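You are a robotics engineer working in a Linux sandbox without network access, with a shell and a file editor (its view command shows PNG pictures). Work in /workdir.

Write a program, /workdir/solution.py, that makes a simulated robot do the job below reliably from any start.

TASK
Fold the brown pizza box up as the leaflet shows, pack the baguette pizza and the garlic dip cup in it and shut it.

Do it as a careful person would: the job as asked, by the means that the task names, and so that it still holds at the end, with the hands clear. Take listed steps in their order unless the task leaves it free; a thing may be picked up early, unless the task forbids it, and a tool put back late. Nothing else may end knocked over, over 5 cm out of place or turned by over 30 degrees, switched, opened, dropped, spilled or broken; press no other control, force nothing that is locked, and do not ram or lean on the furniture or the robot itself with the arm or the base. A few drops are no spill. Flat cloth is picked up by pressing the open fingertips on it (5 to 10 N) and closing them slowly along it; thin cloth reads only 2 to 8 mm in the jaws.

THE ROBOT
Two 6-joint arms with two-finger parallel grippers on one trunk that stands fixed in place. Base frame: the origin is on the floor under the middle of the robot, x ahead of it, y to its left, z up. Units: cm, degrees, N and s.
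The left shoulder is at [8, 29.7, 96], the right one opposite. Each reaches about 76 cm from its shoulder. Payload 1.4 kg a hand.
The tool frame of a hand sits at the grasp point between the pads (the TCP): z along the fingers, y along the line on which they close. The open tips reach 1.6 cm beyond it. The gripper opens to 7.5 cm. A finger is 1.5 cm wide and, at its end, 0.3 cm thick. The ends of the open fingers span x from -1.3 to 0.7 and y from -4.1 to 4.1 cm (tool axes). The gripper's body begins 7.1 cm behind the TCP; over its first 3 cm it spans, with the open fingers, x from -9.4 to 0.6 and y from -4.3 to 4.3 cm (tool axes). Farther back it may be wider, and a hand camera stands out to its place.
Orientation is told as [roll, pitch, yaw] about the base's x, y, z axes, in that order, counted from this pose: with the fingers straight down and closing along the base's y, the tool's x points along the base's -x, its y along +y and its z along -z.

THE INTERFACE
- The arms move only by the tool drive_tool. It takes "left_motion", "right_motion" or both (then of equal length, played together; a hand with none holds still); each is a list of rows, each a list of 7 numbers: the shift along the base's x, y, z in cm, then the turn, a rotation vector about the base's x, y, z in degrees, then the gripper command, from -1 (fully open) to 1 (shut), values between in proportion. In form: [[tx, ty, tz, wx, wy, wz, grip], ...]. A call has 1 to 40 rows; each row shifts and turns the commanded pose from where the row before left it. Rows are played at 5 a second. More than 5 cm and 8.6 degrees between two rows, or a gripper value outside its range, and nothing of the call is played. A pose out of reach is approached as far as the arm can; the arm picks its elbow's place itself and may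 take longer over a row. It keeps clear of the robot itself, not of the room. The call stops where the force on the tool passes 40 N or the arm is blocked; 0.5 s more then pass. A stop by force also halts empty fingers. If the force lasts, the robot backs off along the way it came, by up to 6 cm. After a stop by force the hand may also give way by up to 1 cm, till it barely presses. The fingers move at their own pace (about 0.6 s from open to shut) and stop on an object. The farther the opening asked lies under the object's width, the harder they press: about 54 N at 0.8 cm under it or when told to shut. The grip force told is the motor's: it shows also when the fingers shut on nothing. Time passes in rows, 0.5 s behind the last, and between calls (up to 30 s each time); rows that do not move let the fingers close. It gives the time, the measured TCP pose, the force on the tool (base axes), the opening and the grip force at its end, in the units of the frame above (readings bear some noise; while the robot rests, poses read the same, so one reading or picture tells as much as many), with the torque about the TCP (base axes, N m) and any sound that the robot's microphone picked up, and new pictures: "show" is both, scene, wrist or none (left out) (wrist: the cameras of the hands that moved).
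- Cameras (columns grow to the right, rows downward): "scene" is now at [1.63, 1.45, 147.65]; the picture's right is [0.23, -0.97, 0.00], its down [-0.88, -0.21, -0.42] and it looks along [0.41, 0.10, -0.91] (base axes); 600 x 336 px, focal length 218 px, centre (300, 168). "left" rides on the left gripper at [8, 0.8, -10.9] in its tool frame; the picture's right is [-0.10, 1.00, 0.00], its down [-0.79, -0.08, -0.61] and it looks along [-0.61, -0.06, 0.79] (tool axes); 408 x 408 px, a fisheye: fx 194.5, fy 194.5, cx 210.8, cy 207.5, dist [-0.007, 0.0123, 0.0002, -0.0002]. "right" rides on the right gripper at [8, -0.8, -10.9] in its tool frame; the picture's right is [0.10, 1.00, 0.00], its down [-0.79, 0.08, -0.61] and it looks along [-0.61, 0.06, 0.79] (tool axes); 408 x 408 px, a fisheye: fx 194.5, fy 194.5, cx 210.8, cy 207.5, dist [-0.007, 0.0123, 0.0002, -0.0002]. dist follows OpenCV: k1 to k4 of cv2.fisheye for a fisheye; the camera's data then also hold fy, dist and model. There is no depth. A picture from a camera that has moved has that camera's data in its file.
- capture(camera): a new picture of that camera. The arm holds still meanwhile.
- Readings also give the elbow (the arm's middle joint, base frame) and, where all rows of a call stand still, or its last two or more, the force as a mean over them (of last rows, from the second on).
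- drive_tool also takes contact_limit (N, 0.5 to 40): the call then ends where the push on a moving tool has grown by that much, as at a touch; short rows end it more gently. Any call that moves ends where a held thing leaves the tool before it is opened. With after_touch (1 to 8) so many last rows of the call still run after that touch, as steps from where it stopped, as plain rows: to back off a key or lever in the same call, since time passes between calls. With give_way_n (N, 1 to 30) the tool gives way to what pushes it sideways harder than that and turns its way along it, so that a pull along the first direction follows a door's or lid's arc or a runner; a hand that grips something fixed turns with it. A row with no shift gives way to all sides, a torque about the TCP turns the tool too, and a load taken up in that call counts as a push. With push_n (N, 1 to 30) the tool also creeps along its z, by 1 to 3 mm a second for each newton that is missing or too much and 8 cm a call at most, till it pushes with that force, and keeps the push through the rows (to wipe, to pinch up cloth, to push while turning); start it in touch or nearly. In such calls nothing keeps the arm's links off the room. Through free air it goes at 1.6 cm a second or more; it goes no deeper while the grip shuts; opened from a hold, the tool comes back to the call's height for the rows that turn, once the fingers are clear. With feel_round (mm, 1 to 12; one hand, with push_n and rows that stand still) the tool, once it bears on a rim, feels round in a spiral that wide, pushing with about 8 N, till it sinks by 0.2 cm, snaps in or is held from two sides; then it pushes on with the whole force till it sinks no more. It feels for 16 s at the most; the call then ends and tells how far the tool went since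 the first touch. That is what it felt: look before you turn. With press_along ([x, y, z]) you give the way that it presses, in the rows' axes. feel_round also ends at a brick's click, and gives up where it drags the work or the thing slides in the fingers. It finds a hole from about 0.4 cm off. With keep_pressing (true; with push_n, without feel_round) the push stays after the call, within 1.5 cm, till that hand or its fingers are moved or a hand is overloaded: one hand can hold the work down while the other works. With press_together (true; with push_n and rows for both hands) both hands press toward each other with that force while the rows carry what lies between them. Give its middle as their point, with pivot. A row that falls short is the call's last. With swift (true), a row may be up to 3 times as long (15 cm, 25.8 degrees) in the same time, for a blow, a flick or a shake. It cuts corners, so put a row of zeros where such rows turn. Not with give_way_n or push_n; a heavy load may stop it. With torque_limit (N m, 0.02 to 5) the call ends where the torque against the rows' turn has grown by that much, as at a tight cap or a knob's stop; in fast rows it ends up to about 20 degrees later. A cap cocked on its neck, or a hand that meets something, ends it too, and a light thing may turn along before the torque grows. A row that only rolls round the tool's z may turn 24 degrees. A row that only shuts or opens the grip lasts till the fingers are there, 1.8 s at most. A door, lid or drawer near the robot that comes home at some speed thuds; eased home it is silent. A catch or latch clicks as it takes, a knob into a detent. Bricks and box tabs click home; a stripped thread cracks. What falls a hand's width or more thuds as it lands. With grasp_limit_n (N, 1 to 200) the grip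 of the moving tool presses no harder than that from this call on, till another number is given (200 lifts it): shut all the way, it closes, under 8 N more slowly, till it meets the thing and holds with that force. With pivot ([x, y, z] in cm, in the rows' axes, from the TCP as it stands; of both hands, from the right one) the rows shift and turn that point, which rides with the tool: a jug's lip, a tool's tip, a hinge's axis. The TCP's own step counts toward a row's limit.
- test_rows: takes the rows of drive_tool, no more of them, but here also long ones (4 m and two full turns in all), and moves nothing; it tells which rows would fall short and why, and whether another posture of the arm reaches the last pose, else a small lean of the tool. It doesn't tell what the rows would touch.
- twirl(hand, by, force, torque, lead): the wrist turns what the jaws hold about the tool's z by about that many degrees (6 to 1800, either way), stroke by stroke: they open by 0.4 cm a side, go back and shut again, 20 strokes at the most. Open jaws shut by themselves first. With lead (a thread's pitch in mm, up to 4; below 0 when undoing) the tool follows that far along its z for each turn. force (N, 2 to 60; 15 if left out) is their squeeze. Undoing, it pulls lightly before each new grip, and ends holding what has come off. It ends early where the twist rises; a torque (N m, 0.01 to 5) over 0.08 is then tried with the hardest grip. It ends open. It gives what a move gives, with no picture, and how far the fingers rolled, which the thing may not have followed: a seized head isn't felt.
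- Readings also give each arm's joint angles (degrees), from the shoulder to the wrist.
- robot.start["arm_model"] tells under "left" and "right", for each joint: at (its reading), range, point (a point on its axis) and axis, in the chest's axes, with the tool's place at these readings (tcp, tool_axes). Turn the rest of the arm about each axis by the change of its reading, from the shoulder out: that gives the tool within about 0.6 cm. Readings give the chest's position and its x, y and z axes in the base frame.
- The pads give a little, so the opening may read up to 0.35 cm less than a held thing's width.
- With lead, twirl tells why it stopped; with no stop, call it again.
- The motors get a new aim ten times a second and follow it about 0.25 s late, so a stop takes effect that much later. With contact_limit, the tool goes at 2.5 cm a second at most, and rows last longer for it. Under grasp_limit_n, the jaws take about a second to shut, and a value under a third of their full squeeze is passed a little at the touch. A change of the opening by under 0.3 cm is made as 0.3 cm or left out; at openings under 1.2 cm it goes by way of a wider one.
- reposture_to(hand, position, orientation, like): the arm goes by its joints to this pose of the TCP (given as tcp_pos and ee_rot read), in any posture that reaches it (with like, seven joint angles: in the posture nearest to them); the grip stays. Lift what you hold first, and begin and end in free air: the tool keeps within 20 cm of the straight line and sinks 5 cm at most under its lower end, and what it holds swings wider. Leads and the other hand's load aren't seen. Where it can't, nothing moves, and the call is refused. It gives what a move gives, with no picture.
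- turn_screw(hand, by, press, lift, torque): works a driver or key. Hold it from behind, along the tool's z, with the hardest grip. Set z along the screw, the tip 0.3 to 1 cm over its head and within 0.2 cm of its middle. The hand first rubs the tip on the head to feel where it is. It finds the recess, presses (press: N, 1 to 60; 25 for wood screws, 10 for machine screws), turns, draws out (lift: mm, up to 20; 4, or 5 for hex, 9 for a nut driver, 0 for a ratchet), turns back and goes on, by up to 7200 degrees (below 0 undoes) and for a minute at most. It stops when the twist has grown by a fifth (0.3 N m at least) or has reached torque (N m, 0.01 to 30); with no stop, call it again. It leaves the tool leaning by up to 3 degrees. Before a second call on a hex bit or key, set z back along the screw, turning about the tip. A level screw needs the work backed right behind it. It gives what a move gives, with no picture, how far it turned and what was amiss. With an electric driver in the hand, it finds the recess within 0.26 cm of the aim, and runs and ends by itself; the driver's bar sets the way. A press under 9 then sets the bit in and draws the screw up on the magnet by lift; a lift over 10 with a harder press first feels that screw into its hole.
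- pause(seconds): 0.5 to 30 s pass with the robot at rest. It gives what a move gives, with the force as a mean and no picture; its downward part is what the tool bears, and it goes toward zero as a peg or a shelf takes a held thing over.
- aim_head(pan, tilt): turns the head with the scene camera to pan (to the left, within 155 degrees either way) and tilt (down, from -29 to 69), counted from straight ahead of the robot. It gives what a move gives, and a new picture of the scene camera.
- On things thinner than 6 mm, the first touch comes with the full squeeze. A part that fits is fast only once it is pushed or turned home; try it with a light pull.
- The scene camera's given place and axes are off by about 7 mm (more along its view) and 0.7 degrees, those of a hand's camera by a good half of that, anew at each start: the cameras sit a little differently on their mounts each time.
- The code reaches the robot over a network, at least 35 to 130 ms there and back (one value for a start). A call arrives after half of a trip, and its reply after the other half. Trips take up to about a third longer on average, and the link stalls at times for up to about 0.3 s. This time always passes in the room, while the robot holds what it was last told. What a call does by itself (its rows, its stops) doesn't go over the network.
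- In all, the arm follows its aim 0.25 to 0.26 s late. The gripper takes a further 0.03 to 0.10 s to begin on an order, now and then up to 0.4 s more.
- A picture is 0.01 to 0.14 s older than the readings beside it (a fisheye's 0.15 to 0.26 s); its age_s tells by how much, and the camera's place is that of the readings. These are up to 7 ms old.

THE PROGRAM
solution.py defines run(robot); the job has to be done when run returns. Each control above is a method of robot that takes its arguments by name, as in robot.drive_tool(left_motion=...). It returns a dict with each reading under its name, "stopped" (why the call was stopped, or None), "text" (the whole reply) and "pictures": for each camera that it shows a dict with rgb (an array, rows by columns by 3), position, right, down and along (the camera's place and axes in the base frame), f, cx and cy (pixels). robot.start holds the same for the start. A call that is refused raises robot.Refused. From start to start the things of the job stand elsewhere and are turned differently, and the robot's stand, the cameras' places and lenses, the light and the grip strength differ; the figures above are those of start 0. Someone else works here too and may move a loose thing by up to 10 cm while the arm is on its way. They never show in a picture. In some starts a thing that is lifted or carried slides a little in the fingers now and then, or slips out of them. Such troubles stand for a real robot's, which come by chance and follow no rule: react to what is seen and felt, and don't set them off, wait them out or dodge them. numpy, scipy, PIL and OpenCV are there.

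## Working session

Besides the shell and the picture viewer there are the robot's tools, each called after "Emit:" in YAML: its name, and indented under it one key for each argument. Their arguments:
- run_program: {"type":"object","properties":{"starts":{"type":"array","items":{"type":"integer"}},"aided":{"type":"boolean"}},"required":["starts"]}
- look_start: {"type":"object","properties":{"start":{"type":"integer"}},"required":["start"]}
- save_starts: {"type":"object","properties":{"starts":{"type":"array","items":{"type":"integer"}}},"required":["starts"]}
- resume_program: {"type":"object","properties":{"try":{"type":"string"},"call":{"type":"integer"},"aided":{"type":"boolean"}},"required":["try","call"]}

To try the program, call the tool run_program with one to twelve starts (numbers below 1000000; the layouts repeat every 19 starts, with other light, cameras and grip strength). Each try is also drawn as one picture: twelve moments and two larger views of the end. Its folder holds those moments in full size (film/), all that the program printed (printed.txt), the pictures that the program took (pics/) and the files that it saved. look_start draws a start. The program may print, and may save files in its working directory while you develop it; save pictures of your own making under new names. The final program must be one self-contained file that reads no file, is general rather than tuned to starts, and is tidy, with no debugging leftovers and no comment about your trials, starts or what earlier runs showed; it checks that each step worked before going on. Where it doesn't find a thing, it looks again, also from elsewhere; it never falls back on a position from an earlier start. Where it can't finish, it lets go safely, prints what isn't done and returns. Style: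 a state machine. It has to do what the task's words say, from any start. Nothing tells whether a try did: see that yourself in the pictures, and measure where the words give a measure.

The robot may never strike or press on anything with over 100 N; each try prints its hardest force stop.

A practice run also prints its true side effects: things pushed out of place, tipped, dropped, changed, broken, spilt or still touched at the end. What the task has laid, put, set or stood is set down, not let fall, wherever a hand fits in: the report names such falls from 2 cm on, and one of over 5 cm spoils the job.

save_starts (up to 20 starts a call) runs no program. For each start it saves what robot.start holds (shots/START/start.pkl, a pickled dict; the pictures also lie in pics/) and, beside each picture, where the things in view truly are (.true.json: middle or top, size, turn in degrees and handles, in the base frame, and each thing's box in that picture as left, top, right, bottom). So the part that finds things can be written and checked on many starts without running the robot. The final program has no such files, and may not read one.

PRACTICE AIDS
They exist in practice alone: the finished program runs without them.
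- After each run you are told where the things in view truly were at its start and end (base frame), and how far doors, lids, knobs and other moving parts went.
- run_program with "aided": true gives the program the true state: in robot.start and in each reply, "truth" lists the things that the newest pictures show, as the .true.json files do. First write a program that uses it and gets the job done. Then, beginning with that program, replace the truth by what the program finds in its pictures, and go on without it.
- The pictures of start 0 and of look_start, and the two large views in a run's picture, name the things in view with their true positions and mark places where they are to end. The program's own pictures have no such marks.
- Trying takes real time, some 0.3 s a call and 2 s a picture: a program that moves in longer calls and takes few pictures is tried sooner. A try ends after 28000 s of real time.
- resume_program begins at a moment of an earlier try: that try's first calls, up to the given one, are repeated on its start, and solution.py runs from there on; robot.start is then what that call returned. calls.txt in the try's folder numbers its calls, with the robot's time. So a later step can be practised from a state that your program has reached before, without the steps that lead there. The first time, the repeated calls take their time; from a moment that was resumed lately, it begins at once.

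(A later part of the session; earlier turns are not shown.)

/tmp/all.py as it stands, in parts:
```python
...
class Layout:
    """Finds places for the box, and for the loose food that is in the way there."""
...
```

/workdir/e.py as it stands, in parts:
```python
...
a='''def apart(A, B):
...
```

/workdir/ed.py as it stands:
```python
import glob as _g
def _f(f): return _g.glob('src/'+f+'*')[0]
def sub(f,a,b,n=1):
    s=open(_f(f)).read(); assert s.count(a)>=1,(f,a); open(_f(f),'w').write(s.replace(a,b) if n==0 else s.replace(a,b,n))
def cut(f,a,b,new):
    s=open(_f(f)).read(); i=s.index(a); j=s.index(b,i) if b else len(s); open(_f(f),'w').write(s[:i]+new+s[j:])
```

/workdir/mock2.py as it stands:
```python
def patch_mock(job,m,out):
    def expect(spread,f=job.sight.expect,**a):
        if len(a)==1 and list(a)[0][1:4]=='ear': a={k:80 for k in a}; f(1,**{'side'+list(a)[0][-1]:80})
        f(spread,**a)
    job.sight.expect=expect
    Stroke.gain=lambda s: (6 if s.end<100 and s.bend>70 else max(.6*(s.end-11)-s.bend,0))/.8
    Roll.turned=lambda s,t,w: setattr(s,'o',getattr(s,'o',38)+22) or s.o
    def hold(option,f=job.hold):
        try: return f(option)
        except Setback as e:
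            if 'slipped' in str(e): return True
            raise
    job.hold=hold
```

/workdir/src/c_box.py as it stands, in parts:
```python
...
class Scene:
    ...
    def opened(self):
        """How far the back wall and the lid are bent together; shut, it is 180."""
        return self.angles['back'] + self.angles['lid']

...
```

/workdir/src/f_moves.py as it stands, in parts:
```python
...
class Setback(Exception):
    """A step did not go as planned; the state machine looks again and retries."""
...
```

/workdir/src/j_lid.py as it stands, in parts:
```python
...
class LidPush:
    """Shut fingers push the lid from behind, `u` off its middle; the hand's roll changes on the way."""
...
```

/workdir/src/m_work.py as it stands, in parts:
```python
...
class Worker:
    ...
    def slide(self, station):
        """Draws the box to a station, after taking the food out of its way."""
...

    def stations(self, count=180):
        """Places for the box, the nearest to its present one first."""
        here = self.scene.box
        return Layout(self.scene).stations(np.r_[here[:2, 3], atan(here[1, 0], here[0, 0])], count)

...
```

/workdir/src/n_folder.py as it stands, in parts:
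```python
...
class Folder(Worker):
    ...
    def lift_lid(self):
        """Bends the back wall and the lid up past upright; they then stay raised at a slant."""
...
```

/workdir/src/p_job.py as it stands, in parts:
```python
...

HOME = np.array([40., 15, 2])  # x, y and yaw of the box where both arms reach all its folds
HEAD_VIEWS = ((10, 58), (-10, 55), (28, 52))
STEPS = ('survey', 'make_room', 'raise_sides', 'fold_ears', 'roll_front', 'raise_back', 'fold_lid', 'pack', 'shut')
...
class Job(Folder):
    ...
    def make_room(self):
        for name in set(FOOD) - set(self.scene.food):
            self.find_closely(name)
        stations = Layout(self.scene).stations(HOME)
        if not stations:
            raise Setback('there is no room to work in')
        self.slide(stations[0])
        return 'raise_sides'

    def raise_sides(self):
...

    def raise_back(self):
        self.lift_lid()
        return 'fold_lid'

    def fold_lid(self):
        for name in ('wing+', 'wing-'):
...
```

```bash
cd /workdir && cat > /tmp/e9.py <<'EOF'
from ed import *
sub('p_',"""HOME = np.array([40., 15, 2])  # x, y and yaw of the box where both arms reach all its folds
""","""TRAY_STATION, LID_STATION = (40., 15., 2.), (42., 11., 5.)  # the box's x, y and yaw for which the arms best reach these parts
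""")
sub('p_',"""        stations = Layout(self.scene).stations(HOME)
        if not stations:
            raise Setback('there is no room to work in')
        self.slide(stations[0])
        return 'raise_sides'
""","""        if not self.slide_near(TRAY_STATION):
            raise Setback('there is no room to work in')
        return 'raise_sides'
""")
sub('p_',"""    def raise_back(self):
        self.lift_lid()
""","""    def raise_back(self):
        if self.scene.opened() < LidPush.LOWEST:
            self.slide_near(LID_STATION)
        self.lift_lid()
""")
sub('m_',"""    def stations(self, count=180):""","""    def slide_near(self, wanted):
        \"\"\"Draws the box to the best station near this x, y and yaw; tells whether there is one.\"\"\"
        stations = Layout(self.scene).stations(np.array(wanted))
        if stations:
            self.slide(stations[0])
        return bool(stations)

    def stations(self, count=180):""")
EOF
python3 /tmp/e9.py; grep -n "HOME" src/*.py
python3 - <<'EOF'
s=open('/workdir/mock2.py').read()
s=s.replace("        f(spread,**a)\n","""        if len(a)==1 and list(a)[0][:4]=='wing': a={k:60 if v<55 else 89 for k,v in a.items()}; f(1,back=40,lid=13,flap=3)
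        if list(a)==['flap'] and a['flap']>40: a={'flap':64}
        if a==dict(back=40,lid=22): a=dict(back=41,lid=17)
        f(spread,**a)
""")
open('/workdir/mock2.py','w').write(s)
EOF
time ./M done
```

```text
src/j_lid.py:187:    HOME, SPRUNG = {'back': 89, 'lid': 92, 'flap': 86}, {'back': 48, 'lid': 52}
src/n_folder.py:334:        self.sight.expect(1.2, **shut.HOME)
src/p_job.py:43:                   'shut': [{**rest, 'flap': 66} for rest in LID_RESTS] + [LidShut.HOME]}.get(self.step, ())
0: edge 24.0 -17.5 | slide>40 15 2 | bag 42 -3 174 (273)>56 -7 -150 | roll -5 -15 | slide>42 11 6 | bag 56 -7 -150 (16)>41 12 -128 | cup 61 14 0 (1)>47 8 7 [319 calls 1184s cpu 18s]
2: edge 19.5 -18.5 | slide>40 15 2 | bag 30 -2 141 (2)>28 -10 120 | slide>40 17 2 | roll -5 -15 | slide>42 11 6 | bag 28 -10 120 (16)>43 12 142 | cup 58 -12 0 (1)>38 7 7 [326 calls 1233s cpu 19s]
4: edge 24.0 -12.5 | slide>40 15 2 | bag 40 -2 18 (13)>56 -9 0 | slide>40 19 -2 | slide>39 21 6 | roll -5 -15 | slide>42 11 6 | bag 56 -9 0 (16)>41 12 48 | cup 59 -0 0 (1)>46 7 3 [330 calls 1226s cpu 23s]
6: edge 25.0 -17.0 | slide>40 17 2 | bag 37 -10 50 (3)>54 -6 60 | slide>41 19 -2 | roll -5 -15 | slide>42 11 6 | SETBACK in raise_back: no free way for the right hand [177 calls 631s cpu 13s]
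8: edge 24.0 -31.0 | slide>40 15 2 | slide>40 13 2 | roll -5 -15 | slide>42 11 6 | slide>44 7 10 | slide>43 13 6 | bag 55 -25 12 (16)>42 14 48 | cup 60 -8 0 (1)>47 9 33 [331 calls 1256s cpu 17s]
10: edge 20.0 -25.0 | slide>40 15 2 | slide>41 17 6 | roll -5 -22 | slide>42 11 6 | bag 29 -17 166 (16)>39 11 117 | cup 46 -22 0 (3)>46 16 5 [314 calls 1179s cpu 14s]
12: edge 35.0 -16.5 | slide>45 15 2 | bag 47 -7 20 (40)>61 -8 30 | roll -5 -22 | slide>45 11 2 | slide>46 9 6 | slide>46 11 6 | bag 61 -8 30 (16)>45 12 48 | cup 66 3 0 (1)>50 7 -27 [334 calls 1278s cpu 20s]
14: edge 29.5 -26.5 | slide>40 17 2 | slide>40 15 -2 | slide>41 17 -2 | roll -5 -15 | slide>42 11 6 | slide>42 7 10 | slide>41 9 2 | bag 43 -18 150 (16)>40 8 134 | cup 60 -13 0 (1)>45 14 -1 [334 calls 1241s cpu 24s]
16: edge 20.0 -17.0 | slide>40 15 2 | cup 53 -1 0 (29)>30 -11 0 | bag 49 -10 20 (179)>56 -8 30 | slide>40 13 2 | roll -5 -15 | slide>42 11 6 | bag 56 -8 30 (16)>41 12 52 | cup 30 -11 0 (1)>47 8 7 [333 calls 1243s cpu 20s]
18: edge 34.5 -22.5 | slide>44 17 2 | slide>46 17 2 | slide>46 17 -2 | roll -5 -22 | slide>44 11 2 | SETBACK in raise_back: no free way for the right hand [175 calls 635s cpu 13s]
1: edge 31.5 -21.0 | slide>41 15 2 | bag 42 -14 46 (100)>42 -18 0 | slide>43 15 6 | roll -5 -22 | slide>42 11 6 | bag 42 -18 0 (16)>42 9 27 | cup 69 -14 0 (3)>37 15 5 [322 calls 1178s cpu 17s]
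3: edge 20.0 -22.5 | slide>40 17 2 | roll -5 -15 | slide>42 11 6 | bag 30 -16 4 (16)>41 12 52 | cup 62 -15 0 (1)>47 8 7 [313 calls 1195s cpu 17s]
5: edge 30.5 -18.0 | slide>40 15 2 | bag 44 -9 141 (18)>56 -13 180 | slide>42 17 2 | roll -5 -15 | slide>42 11 6 | bag 56 -13 180 (16)>41 12 -126 | cup 65 -6 0 (1)>47 8 39 [324 calls 1206s cpu 19s]
7: edge 19.0 -16.5 | slide>40 17 2 | bag 38 -2 4 (107)>28 -8 -60 | slide>40 19 2 | roll -5 -15 | slide>42 11 6 | bag 28 -8 -60 (16)>43 12 -38 | cup 39 -14 0 (1)>38 7 7 [328 calls 1249s cpu 20s]
9: edge 24.0 -22.0 | slide>40 15 2 | bag 39 -13 162 (58)>38 -17 180 | roll -5 -15 | slide>42 11 6 | bag 38 -17 180 (16)>42 9 -151 | cup 61 -10 0 (3)>37 15 7 [317 calls 1169s cpu 15s]
11: edge 24.0 -22.5 | slide>40 15 2 | bag 39 -14 106 (360)>38 -18 180 | roll -5 -15 | slide>42 11 6 | bag 38 -18 180 (16)>42 9 -151 | cup 64 -0 0 (3)>37 15 -23 [316 calls 1168s cpu 15s]
13: edge 31.0 -22.5 | slide>41 15 2 | bag 40 -16 110 (72)>42 -18 180 | slide>42 17 6 | roll -5 -22 | slide>42 11 6 | bag 42 -18 180 (16)>42 9 -155 | cup 64 -11 0 (3)>37 15 3 [324 calls 1174s cpu 17s]
15: edge 23.0 -17.0 | slide>39 15 2 | bag 29 -8 39 (21)>56 -12 0 | cup 46 -5 0 (18)>28 -10 0 | slide>37 15 2 | slide>38 19 10 | roll -5 -15 | slide>42 11 6 | bag 56 -12 0 (16)>41 10 -42 | cup 28 -10 0 (1)>46 16 3 [342 calls 1281s cpu 33s]
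17: edge 23.0 -23.0 | slide>40 15 2 | bag 34 -10 176 (74)>34 -18 180 | slide>38 15 2 | slide>37 13 2 | slide>37 13 6 | slide>38 17 6 | slide>39 15 6 | roll -3 -22 | slide>42 11 6 | bag 34 -18 180 (16)>42 9 -155 | cup 60 -12 0 (3)>37 15 -27 [352 calls 1332s cpu
real	3m6.421s
user	6m6.599s
sys	0m0.506s
```

```bash
cd /workdir && ls && wc -l src/*.py && cat src/p_job.py
```

```text
L
M
S
cal.pkl
cal1.py
cal2.py
cal3.py
cal4.py
crop.py
dev.py
devkit.py
e.py
e1.py
ed.py
errors.pkl
fmap.py
fmap2.py
fuzz.py
g.py
kin.py
lib.py
mk.sh
mock.py
mock2.py
model.py
off.py
old
pics
plan
plan_dev.py
r.py
runs
same.py
sheet.py
shots
solution.py
src
st.py
start0
t.py
t2.py
view
vis_dev.py
x.py
x1.py
x2.py
x3.py
    74 src/a_head.py
   251 src/b_arm.py
   153 src/c_box.py
   371 src/d_sight.py
   117 src/e_bench.py
   244 src/f_moves.py
   114 src/g_fold.py
    66 src/h_ears.py
    98 src/i_front.py
   223 src/j_lid.py
    52 src/k_food.py
   106 src/l_layout.py
   340 src/m_work.py
   355 src/n_folder.py
   145 src/p_job.py
  2709 total


# ---------------------------------------------------------------- the job

TRAY_STATION, LID_STATION = (40., 15., 2.), (42., 11., 5.)  # the box's x, y and yaw for which the arms best reach these parts
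HEAD_VIEWS = ((10, 58), (-10, 55), (28, 52))
STEPS = ('survey', 'make_room', 'raise_sides', 'fold_ears', 'roll_front', 'raise_back', 'fold_lid', 'pack', 'shut')
SIDE_RESTS = [{side: angle} for side in ('side+', 'side-') for angle in (20, 42, 64)]
FRONT_RESTS = [dict(zip(FRONT, angles)) for angles in ((52, 55, 42), (52, 53, 64), (90, 74, 106), (22, 22, 12))]
LID_RESTS = [dict(zip(LID, angles)) for angles in ((10, 12), (34, 13), (43, 25), (45, 48), (58, 58), (82, 56), (88, 75))]
SHUT = 172.  # a lid that rests this far down has its flap behind the front wall
MOST_SETBACKS = 7  # in one step


class Job(Folder):
    """The state machine. Each state does what is still missing of its step, checks it, and names the next state."""

    def work(self, state=STEPS[0]):
        setbacks = Counter()
        while state != 'done':
            if state in STEPS:
                self.step = state
            try:
                state = getattr(self, state)()
            except (Setback, self.body.robot.Refused) as trouble:
                print('%s: %s' % (self.step, trouble))
                setbacks[self.step] += 1
                if setbacks[self.step] > MOST_SETBACKS:
                    break
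                state = 'recover'
        self.withdraw()
        if state == 'done':
            print('The box is folded, packed and shut.')
        else:
            print('Not done: ' + ', '.join(STEPS[STEPS.index(self.step):]))

    def find_box(self):
        """Clears the view and finds the box, whose loose folds may have sprung elsewhere, and the food."""
        self.withdraw()
        self.sight.box_may_move(1, 3)
        guesses = {'fold_ears': SIDE_RESTS, 'roll_front': FRONT_RESTS * self.front_raised, 'raise_back': LID_RESTS[:4],
                   'fold_lid': LID_RESTS[:4], 'pack': LID_RESTS,
                   'shut': [{**rest, 'flap': 66} for rest in LID_RESTS] + [LidShut.HOME]}.get(self.step, ())
        for pan, tilt in HEAD_VIEWS:
            self.body.aim_head(pan, tilt)
            shot = self.sight.shoot('scene')
            if self.sight.reconsider(shot, guesses):
                self.spot_food(shot)
                return shot
        raise Setback('the box is not in sight')

    def recover(self):
        self.find_box()
        return self.step

    def survey(self):
        map_bench(self.sight, self.find_box())
        for hand, v in zip(HANDS, (10, -2)):
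            for azimuth, slant, yaw in ((0, 10, 0), (45, 25, 50), (-45, 25, -50), (180, 15, 0)):
                sights = [(slanted(azimuth, slant), 0)] + [(slanted(a, s), .2 + s / 200) for a in (-40, 0, 40) for s in (20, 40)]
                if self.view([hand], place(self.scene.box, [0, v, 0]), 28, sights, (yaw - 25, yaw, yaw + 25)):
                    self.look(hand)
            self.mover.park(hand)
        shot = self.look('scene')
        if shot is None:
            raise Setback('the box is not in sight')
        self.spot_food(shot)
        map_bench(self.sight, shot)
        return 'make_room'

    def make_room(self):
        for name in set(FOOD) - set(self.scene.food):
            self.find_closely(name)
        if not self.slide_near(TRAY_STATION):
            raise Setback('there is no room to work in')
        return 'raise_sides'

    def raise_sides(self):
        for name in ('side+', 'side-'):
            self.crease(name, 84.5, 152)
        return 'fold_ears'

    def fold_ears(self):
        for ear in EARS:
            self.sweep_ear(ear, *((70, 143) if ear[0] == 'f' else (76, 150)))
        for name in ('side+', 'side-'):
            self.straighten(name)
        for ear in EARS:  # one that was only wedged against the floor may have come free
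            self.sight.may_bend(14, **{ear: 1})
        self.inspect(*EARS, within=3.5)
        if min(map(self.scene.angles.get, EARS)) < 64:
            raise Setback('an ear has sprung back')
        return 'roll_front'

    def roll_front(self):
        if self.front_raised:
            self.find_front()
        if self.scene.angles['front'] < Roll.RAISED:
            self.crease('inner', 13, 60)
        self.roll_over()
        self.press_tabs()
        self.let_go()
        self.sight.lock(**dict(zip(FRONT + ('side+', 'side-'), (89.4, 86, 93, 89.5, 89.5, 89, 89))))
        return 'raise_back'

    def raise_back(self):
        if self.scene.opened() < LidPush.LOWEST:
            self.slide_near(LID_STATION)
        self.lift_lid()
        return 'fold_lid'

    def fold_lid(self):
        for name in ('wing+', 'wing-'):
            self.fold_in(name, 84, 154, 7)
        self.fold_in('flap', 60, 122, 1)
        self.planned(self.plan_shut)  # the box is best moved while it is empty
        return 'pack'

    def pack(self):
        for _ in range(7):
            self.find_box()
            for name in FOOD:
                self.find_closely(name)
                if not self.inside(name):
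                    self.scene.packed.discard(name)
                    self.bring(name, self.berths(name))
                    break
                self.scene.packed.add(name)
            else:
                return 'shut'
        raise Setback('the food does not lie well in the box')

    def shut(self):
        for _ in range(4):
            self.sight.may_bend(5, lid=1)
            self.inspect('lid', 'back', within=2)
            if self.scene.opened() >= SHUT:
                return 'done'
            self.shut_lid()
            self.find_box()
        raise Setback('the lid does not stay shut')


def run(robot):
    Job(robot).work()
```

```bash
cd /workdir && cat src/j_lid.py && cat src/n_folder.py
```

```text
# ---------------------------------------------------------------- the lid

def lid_point(opened, along, off, kink=0.):
    """A point of the lid as (v, z), with the back wall and lid bent by `opened` in all; `off` counts inwards.

    The crease between them takes a small part of the bend, or the `kink` that it has already.
    """
    back = min(opened - max(np.clip(opened / 5, 0, 14), kink), 90)
    hinge = np.array([9.55 + 4.32 * cos(back), CARD / 2 + 4.32 * sin(back)])
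    return hinge + along * np.array([cos(opened), sin(opened)]) + off * np.array([-sin(opened), cos(opened)])


class FlapGrip:
    """The jaws round the lid's flap, with the fingertips 1 cm from its crease."""
    SLOT, FLATTEST = 2.2, 55.  # the loose opening, and the most that the hand can lean over the table

    def __init__(self, scene, end, roll, flip):
        self.end, self.roll, self.flip, self.flap = end, roll, flip, scene.angles['flap']
        self.aim_at(scene)

    def aim_at(self, scene):
        self.box, self.opened, self.kink = scene.box, scene.opened(), scene.angles['lid']

    def axes(self, opened, bend):
        return grip_axes(self.box[:3, 1], min(90 - bend - opened, self.FLATTEST), self.roll, self.flip)

    def goal(self, opened, bend, width=0., back_off=0.):
        R, tip = self.axes(opened, bend), place(self.box, [0, *lid_point(opened, 18.13 + cos(bend), sin(bend), self.kink)])
        return tip_goal(R, tip - back_off * R[:, 2], width=width)


class LidLift(FlapGrip):
    """Gets a fingertip under the flat lid's flap, pinches it and bends the lid up far enough to get behind it."""
    TAKEN = 8.  # the lid's angle at the pinch

    def scoop(self, under, lift=0., press=0.):
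        """The lower fingertip on the table, `under` the flap's edge."""
        R, (v, _) = self.axes(0, 0), lid_point(self.opened, 18.13 + 3.35 * cos(self.flap) - under, 0)
        lower = place(self.box, [0, v, .3 + lift])
        return Goal(frame(R, lower - self.flip * R[:, 1] * self.SLOT / 2 - TIP * R[:, 2]), self.SLOT, -press * Z, lower)

    def hover(self):
        return self.scoop(-2, 6)

    def taking(self):
        return [self.scoop(-1.4, .8), self.scoop(-1.4, press=2), self.scoop(1.1, press=2),
                self.goal(max(self.TAKEN, self.opened), self.flap, self.SLOT)]

    def rest(self):
        return .45 * (self.end - 25)

    def lifting(self):
        return [self.goal(opened, self.flap) for opened in np.linspace(self.TAKEN, self.end, 10)[1:]]

    def lowering(self):
        return [self.goal(opened, self.flap) for opened in np.linspace(self.end, self.rest(), 7)[1:]]

    def leaving(self):
        return [self.goal(self.rest(), self.flap, 4.)] * 3 + [self.goal(self.rest(), self.flap, 4., 4)]

    def outline(self):
        return [self.hover(), self.taking()[2], *self.lifting()[::-4]]


class LidPush:
    """Shut fingers push the lid from behind, `u` off its middle; the hand's roll changes on the way."""
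    ALONG, LOWEST = 13., 14.  # where it is pushed, and the least angle at which the fingers get behind it
    ROLLS = [((first, last), abs(first) / 120 + abs(last) / 70) for first in (-15, -28, -42) for last in (0, -12, -24)]

    def __init__(self, scene, end, u, rolls, flip):
        self.box, self.end, self.u, self.rolls, self.flip = scene.box, end, u, rolls, flip
        self.first = max(scene.opened() - max(scene.angles['lid'] - 14, 0) / 4, self.LOWEST)

    def goal(self, opened, push=0., aside=0., lift=0.):
        lean = np.interp(opened, [20, 60, 100, 160], [55, 52, 42, 26])
        along, off = np.interp(opened, [60, 160], [15.3, self.ALONG]), np.interp(opened + lean, [70, 110], [2.6, .3])
        v, z = lid_point(opened, along, -off)
        R = grip_axes(self.box[:3, 1], lean, np.interp(opened, [45, 120], self.rolls), self.flip)
        force = push * self.box[:3, :3] @ [0, -sin(opened), cos(opened)]
        return tip_goal(R, place(self.box, [self.u, v + aside, max(z, .6) + lift]), force)

    def hover(self):
        return self.goal(self.first, aside=5, lift=2)

    def pushing(self):
        steps = int((self.end - self.first) / 6) + 3
        return [self.goal(self.first, aside=4)] + [self.goal(opened, 1.5) for opened in np.linspace(self.first, self.end, steps)]

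    def leaving(self, rest):
        return [self.goal(opened) for opened in np.linspace(self.end - 6, rest, 6)] + [self.goal(rest, aside=5)]

    def outline(self):
        return [self.goal(self.first, aside=4), *[self.goal(opened) for opened in np.linspace(self.end, 60, 4)]]


class FlapTurn(FlapGrip):
    """Pinches the raised lid's flap and turns it in."""
    WIDE = 5.

    def __init__(self, scene, end, roll, flip):
        super().__init__(scene, end, roll, flip)
        self.rest = max(sprung_from(end), self.flap)

    def hover(self):
        return self.goal(self.opened, self.flap, self.WIDE, 6)

    def taking(self):
        return [self.hover(), self.goal(self.opened, self.flap, self.WIDE)]

    def bending(self):
        return [self.goal(self.opened, bend) for bend in np.linspace(self.flap, self.end, 9)]

    def easing(self):
        return [self.goal(self.opened, bend) for bend in np.linspace(self.end, self.rest, 5)]

    def leaving(self):
        return [self.goal(self.opened, self.rest, self.WIDE, back_off) for back_off in (0, 6)]

    def outline(self):
        return [self.hover(), *self.bending()[::4], self.leaving()[-1]]


class WingTurn:
    """Pinches a wing of the raised lid by its upper corner and rolls it in, from the angle `first` to `end`.

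    The fingers point down the crease, but their edge keeps off it by `slants`, so that the inner one has room in
    the narrowing fold. The wrist may have its own room only if the lid is carried along by the angle `carry`.
    """
    CORNER, DEPTH, WIDE = 16.2, 2., 6.  # where along the lid the wing is taken, how deep, and with what opening
    WAYS_IN = ((7, 0), (1, 5))  # from over the lid's end or from beyond the wing's edge

    def __init__(self, scene, wing, flip, first, end, carry, slants, way_in):
        self.side, self.flip, self.bend = 1 if wing[-1] == '+' else -1, flip, scene.angles[wing]
        self.first, self.end, self.carry, self.slants, self.way_in = first, end, carry, slants, np.array(way_in)
        self.rest = max(sprung_from(end) + 6, self.bend)
        self.radius = 1.3 if end < 120 else 1.6 + self.DEPTH * sin(max(*slants, 22))
        self.aim_at(scene)

    def aim_at(self, scene):
        self.box, self.opened, self.kink = scene.box, scene.opened(), scene.angles['lid']

    def goal(self, turned, carried=0., width=0., lag=0., off=(0, 0)):
        """The jaws' plane stands like a wing that is bent by `turned`; they are centred on one that is bent `lag` less."""
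        slant = np.interp(turned, [max(self.first, 55), self.end], self.slants)
        slope = 0 if self.flip > 0 else 42  # the fingers have a straight edge and a sloping one
        edge = np.array([.6 * self.flip - self.DEPTH * sin(slope), 0, TIP - self.DEPTH * cos(slope)])
        ray, outside = (np.array([self.side * cos(angle), 0, sin(angle)]) for angle in (turned, turned - 90))
        z, x = -cos(slope + slant) * Y - sin(slope + slant) * ray, self.flip * (sin(slope + slant) * Y - cos(slope + slant) * ray)
        R, opened = np.array([x, cross(z, x), z]).T, self.opened + carried
        at = (self.radius + off[1]) * ray + 2.2 * sin(lag) * outside + off[0] * Y
        lid = frame(turn(X, opened), [self.side * 8.58, *lid_point(opened, self.CORNER, 0, self.kink + .35 * carried)])
        return Goal(self.box @ lid @ frame(R, at - R @ edge), width)

    def around(self, bend, out=0.):
        turned = max(bend, self.first)
        return self.goal(turned, 0, self.WIDE, turned - bend, out * self.way_in)

    def hover(self):
        return self.around(self.bend, 1)

    def taking(self):
        lag = self.first - self.bend  # jaws that close askew press the lid away from them
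        return [self.hover(), self.around(self.bend), self.goal(self.first, 0, self.WIDE, lag / 2, (0, -lag / 70))]

    def bending(self):
        return [self.goal(*angles) for angles in np.linspace((self.first, 0), (self.end, self.carry), 9)]

    def easing(self):
        return [self.goal(*angles) for angles in np.linspace((self.end, self.carry), (max(self.rest, self.first), 0), 6)]

    def leaving(self):
        return [self.around(self.rest), self.around(self.rest, 1)]

    def outline(self):
        return [*self.bending()[::-2], self.hover(), self.around(self.bend), *self.leaving()]


class LidShut(LidPush):
    """Pushes the lid until it is ajar. The rear fingertip then keeps it down, while the front one
    reaches over its edge, bends the flap in and leads it behind the front wall.
    """
    LOWEST, AJAR, ENTERED = 24., 160., 173.
    LED = -7.8  # the v at which the fingertip leads the flap down
    HOME, SPRUNG = {'back': 89, 'lid': 92, 'flap': 86}, {'back': 48, 'lid': 52}

    def __init__(self, scene, u, rolls, flip):
        super().__init__(scene, self.AJAR, u, rolls, flip)

    def straddle(self, opened, front, pull=0., press=1.5, lift=0.):
        """The rear fingertip on the lid and the front one at (v, z) = `front`."""
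        rear = lid_point(opened, self.ALONG, -.3)
        span = front - rear
        R = grip_axes(self.box[:3, 1], atan(span[1], -span[0]), self.rolls[1], self.flip)
        middle, at = (place(self.box, [self.u, *point]) + lift * Z for point in (rear + span / 2, rear))
        return Goal(frame(R, middle - TIP * R[:, 2]), np.linalg.norm(span), pull * self.box[:3, 1] - press * Z, at)

    def reaching(self):
        along = [self.straddle(self.AJAR, lid_point(self.AJAR, self.ALONG + width, -.3 - .1 * width))
                 for width in np.arange(.8, 7.3, .8)]
        return along + [self.straddle(self.AJAR, lid_point(self.AJAR, 20.15, depth)) for depth in (0, 1, 1.9)]

    def leading(self, opened):
        return np.array([self.LED, lid_point(opened, 18.13, 0)[1] - 2])

    def bending(self):
        first, last = lid_point(self.AJAR, 20.15, 1.9), self.leading(165)
        return [self.straddle(self.AJAR + 5 * t, first + t * (last - first), 2.5 * t) for t in np.linspace(0, 1, 7)[1:]]

    def entering(self):
        return [self.straddle(opened, self.leading(opened), 2.5) for opened in np.linspace(165, self.ENTERED, 5)[1:]]

    def pressing(self, press=10., lift=0.):
        return self.straddle(180, np.array([-9.9, 5.9]), 0, press, lift)

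    def closing(self):
        return [self.straddle(174, np.array([-8.6, 5.3]), 1.5), self.straddle(175, np.array([-9.5, 5.8])),
                self.pressing(3), self.pressing()]

    def outline(self):
        return super().outline() + [self.reaching()[-1], self.entering()[-1], self.pressing()]


# ---------------------------------------------------------------- the steps of the folding

ROLLS = (0, -15, 15, -28, 28)


class Folder(Worker):
    """Plans and carries out each kind of fold."""

    def __init__(self, robot):
        super().__init__(robot)
        self.misses = Counter()  # strokes that left their flap as it was
        self.front_raised = False

    def bend_of(self, name):
        return sum(self.scene.angles[panel] for panel in FLAPS[name].panels)

    def plan_stroke(self, name, goal, least):
        flap, bend = FLAPS[name], self.bend_of(name)
        needed = .6 if bend > 65 and goal < 100 else 1
        rolls = ROLLS[:1] if bend < 7.5 and len(flap.panels) == 1 else ROLLS  # only a level fingertip catches a flat edge
        strokes = [(Stroke(self.scene.box, flap, bend, goal, along, roll, flip, needed * effort),
                    3 * (1 - effort) + abs(roll) / 70 + abs(along) / 25)
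                   for flip in (1, -1) for roll in rolls for along in (0, -flap.spread, flap.spread) for effort in (1, .92)]
        options = [Option(hand, stroke, cost + self.mover.way(hand, stroke.hover().pose) / 150
                          + .4 * self.misses[name, hand, stroke.choices[:3]])
                   for stroke, cost in strokes if self.scene.within_edges(stroke.tip) > 2.2 + 3 * least for hand in HANDS]
        moving = flap.panels + (EARS if name.startswith('side') else ())
        return self.mover.choose(options, self.scene.obstacles(moving), least=least)

    def stroke(self, name, goal):
        """One stroke towards the overbend `goal`; gives the bend that it aimed at."""
        flap, body = FLAPS[name], self.body
        option = self.planned(lambda least: self.plan_stroke(name, goal, least))
        if not self.approach(option):
            return 0
        hand, stroke = option.hand, Stroke(self.scene.box, flap, option.move.bend, goal, *option.move.choices)
        body.move(hand, stroke.hover(), stroke.landing()[0], speed=2.5)
        down = body.move(hand, *stroke.landing()[1:], speed=.6, wait=1)
        stroke.anchor(body.pose(hand), body.width(hand))
        if down and body.move(hand, *stroke.taking(), speed=.6, wait=4, grasp_limit_n=8):
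            if stroke.bend < 30 and body.squeeze(hand) > 4:
                stroke.feel(body.pose(hand), body.width(hand))
            body.move(hand, *stroke.bending(), speed=1.3, spin=3.5, wait=25 if stroke.end > 135 else 3,
                      grasp_limit_n=stroke.squeeze)
        body.move(hand, *stroke.leaving(), wait=1)
        self.sight.box_may_move(.3, 1)
        self.sight.expect(max(stroke.gain() / 2, 5), **{flap.panels[-1]: stroke.bend + .8 * stroke.gain()})
        if name.startswith('side') and stroke.end > 140:  # the floor has bent its ears back
            self.sight.expect(4.5, **dict.fromkeys(ears_of(name), EarSweep.SPLAYED))
        self.inspect(flap.panels[-1], hands=[hand])
        self.misses[name, hand, stroke.choices[:3]] += self.bend_of(name) < stroke.bend + .3 * stroke.gain()
        return stroke.end

    def crease(self, name, wanted, goal):
        """Strokes a flap until it stays bent by `wanted`; `goal` is the overbend that should do it."""
        for _ in range(14):
            self.inspect(FLAPS[name].panels[-1])
            before = self.bend_of(name)
            if before >= wanted:
                return
            if self.stroke(name, goal) >= goal and self.bend_of(name) > min(before + 2, wanted - 8):
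                goal = min(goal + (wanted + 2 - self.bend_of(name)) / .58, 168)
        raise Setback('the %s does not stay bent' % name)

    def straighten(self, side):
        """Brings a side upright again that the work on its ears has pushed out."""
        for least in (84, 81, 79):
            self.inspect(side)
            if self.bend_of(side) < least:
                self.stroke(side, 92)

    # The ears

    def plan_ear(self, ear, end, least):
        scene, hand = self.scene, 'left' if ear[0] == 'b' else 'right'
        side, (away, home) = 'side' + ear[-1], self.own_side(hand)
        out = (1 if ear[-1] == '+' else -1) * scene.box[:3, 0]
        axes = [(R, cost + .3 * (R[:, 2] @ away > -.1))
                for R, cost in free_axes([away, unit(away + out), out, home], (10, 20, 30))]
< truncated lines 305-310 >
...eturn None
        R0 = first.move.R0
        turns = [np.degrees(Rotation.from_matrix(R @ R0.T).magnitude()) for R, _ in axes]
        whole = self.mover.choose([Option(hand, sweep, cost / 2 + by / 200 + sweep.touch(end)[3] / 3)
                                   for (R, cost), by in zip(axes, turns) if by < 110
                                   for sweep in [EarSweep(scene, ear, end, R0, R)]], *room)
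        spots = [(0, v if hand == 'right' else -v, CARD) for v in (4, 7)]
        hold = whole and self.plan_hold(other(hand), spots, -20 * Z, swept(whole), least)
        return hold and (whole, hold)

    def sweep_ear(self, ear, wanted, end):
        scene, body, sight, side = self.scene, self.body, self.sight, 'side' + ear[-1]
        for _ in range(5):
            self.inspect(ear, side, within=3)
            if scene.angles[ear] >= wanted:
                return
            if scene.angles[side] < 72 and max(map(scene.angles.get, ears_of(side))) < 30:
                self.crease(side, 82, 150)
            elif scene.angles[side] < 72:
                self.straighten(side)
            hand, planned, _ = self.set_up(lambda least: self.plan_ear(ear, end, least))
            sweep = EarSweep(scene, ear, end, planned.R0, planned.R1)
            if body.move(hand, *sweep.starting(), speed=1.2):
                body.move(hand, *sweep.ending(), speed=1.2, wait=10)
            body.move(hand, *sweep.leaving(), wait=1)
            sight.box_may_move(.3, 1.5)
            sight.may_bend(5, **{side: 1})
            sight.expect(28, **{ear: 58})
            self.let_go()
            self.inspect(ear, side, within=3)
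            if scene.angles[ear] > 50:
                end = min(end + (wanted + 4 - scene.angles[ear]) / .58, 172)
        raise Setback('an ear does not stay in')

    # The front wall

    def plan_ridge(self, avoid, least, shift=0., force=30.):
        """A press of the left hand on the front wall's top that keeps off the spheres `avoid`."""
        u, v = self.scene.box[:3, :2].T
        options = [Option('left', RidgePress(self.scene.box, R, along, shift, force), 2 * cost + (1 + R[:, 0] @ v))
                   for along in (7, 5) for R, cost in free_axes([v, unit(v + u)], (10, 20, 30)) if R[:, 0] @ v < -.7]
        return self.mover.choose(options, np.vstack([self.scene.obstacles(FRONT), avoid]), least=least)

    def plan_roll(self, least):
        scene = self.scene
        for u in (-5, -3):
            roll = self.mover.choose([Option('right', Roll(scene, u, roll), abs(roll + 20) / 70) for roll in (0, -15, -22, -28)],
                                     scene.obstacles(FRONT), least=least)
            spots = [(u / 2, v, CARD) for v in (4, 7)]
            hold = roll and self.plan_hold('left', spots, -26 * Z - 4 * scene.box[:3, 1], swept(roll), least)
            if hold and self.plan_ridge(taken_by('right', roll.move.pinching()) + [0, 0, 0, 1.8], least):
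                return roll, hold
        return None

    def roll_over(self):
        """Raises the front wall and turns the inner wall down; the right hand is left holding the two together."""
        body = self.body
        hand, roll, _ = self.set_up(self.plan_roll)
        roll.box, self.front_raised = self.scene.box, True
        body.move(hand, roll.hover(), roll.landing()[0])
        body.move(hand, *roll.landing()[1:], speed=.7, wait=2)
        body.move(hand, *roll.raising(), speed=1, spin=3, wait=1)
        over, stalls = roll.over, 0
        while over < 140 and stalls < 3:
            goals = [roll.turning(o, min(o / 10, 8) + 2.5 * stalls) for o in np.linspace(over, over + 22, 3)[1:]]
            body.move(hand, *goals, speed=.8, spin=3, wait=2, grasp_limit_n=20)
            over, before = roll.turned(body.pose(hand), body.width(hand)), over
            stalls += over < before + 5
        if over > 115:
            self.pinch_wall(hand, roll)
        self.holding[hand] = roll
        self.mover.busy.add(hand)
        self.sight.box_may_move(.4, 1.5)
        if not .5 < body.width(hand) < 1.5:
            self.let_go([hand])
            raise Setback('the inner wall does not roll over')
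        self.let_go(['left'])
        self.sight.expect(1.5, **{'front': 89.5, 'top': 78, 'inner': 102, 'fear+': 90, 'fear-': 90, 'side+': 89, 'side-': 89})

    def pinch_wall(self, hand, roll):
        """Shuts the jaws on the two walls: hard if the tabs scrape along the floor, then so lightly that they can sink."""
        body = self.body
        if body.width(hand) > 1.6:
            body.move(hand, roll.straddling(), speed=.6, spin=3, wait=4)
        for squeeze in (14, 22, 30, 36, 42):
            body.move(hand, roll.pinching(), speed=.4, spin=3, wait=6, grasp_limit_n=squeeze)
            if body.width(hand) < 1.15:
                break
        if body.squeeze(hand) > 17:
            body.move(hand, roll.pinching(opening=1.4), wait=3)
        body.move(hand, roll.pinching(8, Roll.HELD), wait=6, grasp_limit_n=14)

    def press_tabs(self):
        """Presses on the wall's top until both tabs have clicked into their slots."""
        for shift, force in ((0, 25), (0, 31), (.35, 31), (-.35, 31), (0, 34), (.7, 31), (-.7, 31)):
            press = self.body.clicks < 2 and self.plan_ridge(NOTHING, -.5, shift, force)
            if press:
                with suppress(Setback):
                    if self.hold(press):
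                        self.body.pause(1 if self.body.clicks > 1 else 6)
                self.let_go(['left'])
        if self.body.clicks < 2:
            raise Setback('the tabs do not click')

    def find_front(self):
        """Measures the front wall after it has been let go unlocked."""
        for name, spread in zip(FRONT, (6, 2, 9, 6, 6)):
            self.sight.may_bend(spread, **{name: 1})
        self.inspect('front', 'inner', within=4)

    # The back wall

    def with_floor_held(self, option, avoid, least):
        """A move of the left hand on the lid, with a hold of the right one on the tray's floor."""
        spots = [(0, -2, CARD), (3, -2, CARD), (0, -4, CARD), (3, -4.5, CARD)]
        hold = option and self.plan_hold('right', spots, -20 * Z, np.vstack([avoid, swept(option)]), least, (20, 35, 45))
        return hold and (option, hold)

    def plan_lid(self, least):
        scene = self.scene
        obstacles = scene.obstacles(LID)
        push = self.mover.choose([Option('left', LidPush(scene, 130, u, rolls, 1), cost + abs(u) / 20)
                                  for u in (0, 3, -3) for rolls, cost in LidPush.ROLLS], obstacles, least=least)
        move = push
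        if push and scene.opened() < LidPush.LOWEST:
            move = self.mover.choose([Option('left', LidLift(scene, top, roll, flip), abs(roll) / 100 + (80 - top) / 30)
                                      for top in (80, 70, 60) for roll in ROLLS for flip in (1, -1)], obstacles, least=least)
        return move and self.with_floor_held(move, np.vstack([scene.lid_balls(100, 115, 132), swept(push)]), least)

    def lift_lid(self):
        """Bends the back wall and the lid up past upright; they then stay raised at a slant."""
        scene, body, sight = self.scene, self.body, self.sight
        for attempt in range(5):
            if scene.opened() < LidPush.LOWEST:
                self.crease('flap', 9 + 3 * attempt, 33 + 6 * attempt)  # only so that a fingertip gets under it
            hand, move, _ = self.set_up(self.plan_lid)
            move.box = scene.box
            if isinstance(move, LidLift):
                body.move(hand, move.hover(), move.taking()[0])
                if body.move(hand, *move.taking()[1:], speed=.5, wait=1):
                    body.move(hand, Goal(width=0.), wait=6, grasp_limit_n=20)
                    body.move(hand, *move.lifting(), spin=5, wait=8)
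                    body.move(hand, *move.lowering(), spin=5, wait=1)
                body.move(hand, *move.leaving())
                sight.expect(3, back=14, lid=5)
            else:
                body.move(hand, *move.pushing(), spin=5, wait=40)
                body.move(hand, *move.leaving(55), speed=3, wait=1)
                sight.expect(5, back=40, lid=22)
            sight.box_may_move(.3, 1.5)
            sight.may_bend(8, back=1, lid=.2)
            sight.may_bend(3, flap=1)
            self.let_go()
            self.inspect('back', 'lid', within=3)
            if isinstance(move, LidPush) and scene.opened() > LidShut.LOWEST:
                return
        raise Setback('the lid does not stay up')

    # The wings and the flap

    def plan_fold(self, name, goal, least):
        scene, bend, side = self.scene, self.scene.angles[name], 1 if name[-1] == '+' else -1
        if name == 'flap':
            moves = [(FlapTurn(scene, goal, roll, flip), abs(roll) / 100) for roll in (*ROLLS, 38, -38) for flip in (1, -1)]
        else:  # the wrist cannot roll all the way in one grip; for the second one, the hand faces the other way
            grips = ([(side, 105, slants) for slants in ((5, 5), (-18, 5), (-18, 20), (-26, 5))] if bend < 45 else
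                     [(-side, goal, slants) for slants in ((22, 22), (22, 14), (35, 14), (0, 22))])
            moves = [(WingTurn(scene, name, flip, bend + lag, end, carry, slants, way_in),
                      lag / 50 + abs(carry) / 60 + np.ptp(slants) / 100)
                     for flip, end, slants in grips for lag in (0, 15, 30, 42) for carry in (0, 15, -15, 30)
                     for way_in in WingTurn.WAYS_IN]
        option = self.mover.choose([Option('left', move, cost) for move, cost in moves], scene.obstacles(LID), least=least)
        return self.with_floor_held(option, scene.lid_balls(60, 90), least)

    def close_in(self, hand, move):
        """Takes the open jaws round a panel, and makes up for how far the arm comes to rest off its aim."""
        move.aim_at(self.scene)
        wanted = move.taking()[-1].pose
        arrived = self.body.move(hand, *move.taking(), speed=1.2, spin=4, wait=2)
        for _ in range(2):
            miss = (wanted - self.body.pose(hand))[:3, 3]
            if arrived and .2 < np.linalg.norm(miss) < 1.5:
                move.box = frame(np.eye(3), miss) @ move.box
                arrived = self.body.move(hand, move.taking()[-1], wait=3)
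        return arrived

    def fold_in(self, name, wanted, goal, seconds):
        """Bends a wing or the flap of the raised lid until it stays bent by `wanted`.

        An overbend to `goal` that is held for so many `seconds` should do it.
        """
        scene, body, sight = self.scene, self.body, self.sight
        for _ in range(6):
            self.inspect(name, 'back', 'lid')
            before, followed = scene.angles[name], False
            if before >= wanted:
                return
            hand, move, _ = self.set_up(lambda least: self.plan_fold(name, goal, least))
            if self.close_in(hand, move):
                body.move(hand, Goal(width=0.), wait=6, grasp_limit_n=36)
                if body.move(hand, *move.bending(), speed=1, spin=4, wait=5 * seconds):
                    followed = body.width(hand) < .5
                    body.move(hand, *move.easing(), speed=1, spin=5, wait=1)
                body.move(hand, Goal(width=move.WIDE), wait=3)
            body.move(hand, *move.leaving(), speed=1.5, spin=5, wait=1)
            sight.box_may_move(.3, 1.5)
            sight.may_bend(4, back=1, lid=.2)
            sight.may_bend(7, flap=1)
            sight.expect(max((move.rest - before) / 2, 5), **{name: before + .8 * (move.rest - before)})
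            self.let_go()
            self.inspect(name, 'back', 'lid')
            if followed and move.end >= goal and scene.angles[name] > wanted - 8:
                goal = min(goal + (wanted + 2 - scene.angles[name]) / .58, 160)
        raise Setback('the %s does not stay bent' % name)

    # Shutting

    def plan_shut(self, least):
        scene = self.scene
        for u in (3.5, -3.5):
            shut = self.mover.choose([Option('left', LidShut(scene, u, rolls, 1), cost) for rolls, cost in LidPush.ROLLS],
                                     np.vstack([scene.food_balls(), scene.clutter]), least=least)
            hold = shut and self.plan_hold('right', [(-2.2 * u, -8.8, 4.65)], -12 * Z,
                                           np.vstack([scene.lid_balls(130, 145, 160), swept(shut)]), least, (40, 50, 58), FRONT)
            if hold:
                return shut, hold
        return None

    def shut_lid(self):
        """Leads the flap in and presses the lid home; it backs out if the hand on the front wall loses its hold."""
        body = self.body
        hand, shut, _ = self.set_up(self.plan_shut)
        self.reseat('right')
        shut.box, seat, gone = self.scene.box, body.pose('right'), []
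        body.move(hand, *shut.pushing(), spin=5, wait=3)
        for goals in (shut.reaching(), shut.bending(), shut.entering()):
            gone += goals
            if not body.move(hand, *goals, speed=1, spin=4, wait=2, grasp_limit_n=12) or apart(seat, body.pose('right'))[0] > 1.1:
                body.move(hand, *gone[::-1], speed=1, spin=4)
                break
        else:
            self.let_go()
            body.move(hand, *shut.closing(), speed=.6, spin=4, wait=45)
            body.move(hand, shut.pressing(0), shut.pressing(0, 1.5), speed=.4)
        body.move(hand, *shut.leaving(78), speed=3, wait=1)
        self.sight.expect(1, **shut.SPRUNG)  # the hands must get clear even if the lid has followed them up
        self.withdraw()
        self.sight.expect(1.2, **shut.HOME)

    # Packing

    def inside(self, name):
        """Tells whether the food lies on the box's floor, clear of the walls."""
        spine = place(inverse(self.scene.box), np.c_[Layout.spine(name, self.scene.food[name]), np.zeros(5)])
        return abs(spine[:, :2] - [0, .2]).max() + FOOD[name].width / 2 < 8.3

    def berths(self, name):
        """Places in the box for a food, each with its cost. The baguette has most room aslant, off the middle."""
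        if name == 'baguette':
            spots = [(*(side * np.clip(room, 0, 3) * [1 if yaw > 90 else -1, 1]), yaw, .8 * max(-room.min(), 0))
                     for yaw in (0, 22, 45, 68, 90, 112, 135, 158) for side in (1, -1)
                     for room in [4.4 - 4.9 * abs(np.array([cos(yaw), sin(yaw)]))]]
        else:
            taken = place(inverse(self.scene.box), np.c_[Layout.spine('baguette', self.scene.food['baguette']), np.zeros(5)])
            spots = [(u, v, 0, max(7.8 - room, 0) / 3 + np.hypot(u, v) / 20)
                     for u in np.linspace(-4.3, 4.3, 5) for v in np.linspace(-4.3, 4.3, 5)
                     for room in [cdist([(u, v + .4)], taken[:, :2]).min()] if room > 6.1]
        return [(self.scene.box @ frame(turn(Z, yaw), [u, v + .4, CARD]), cost)
                for u, v, yaw, cost in sorted(spots, key=lambda spot: spot[3])]
```

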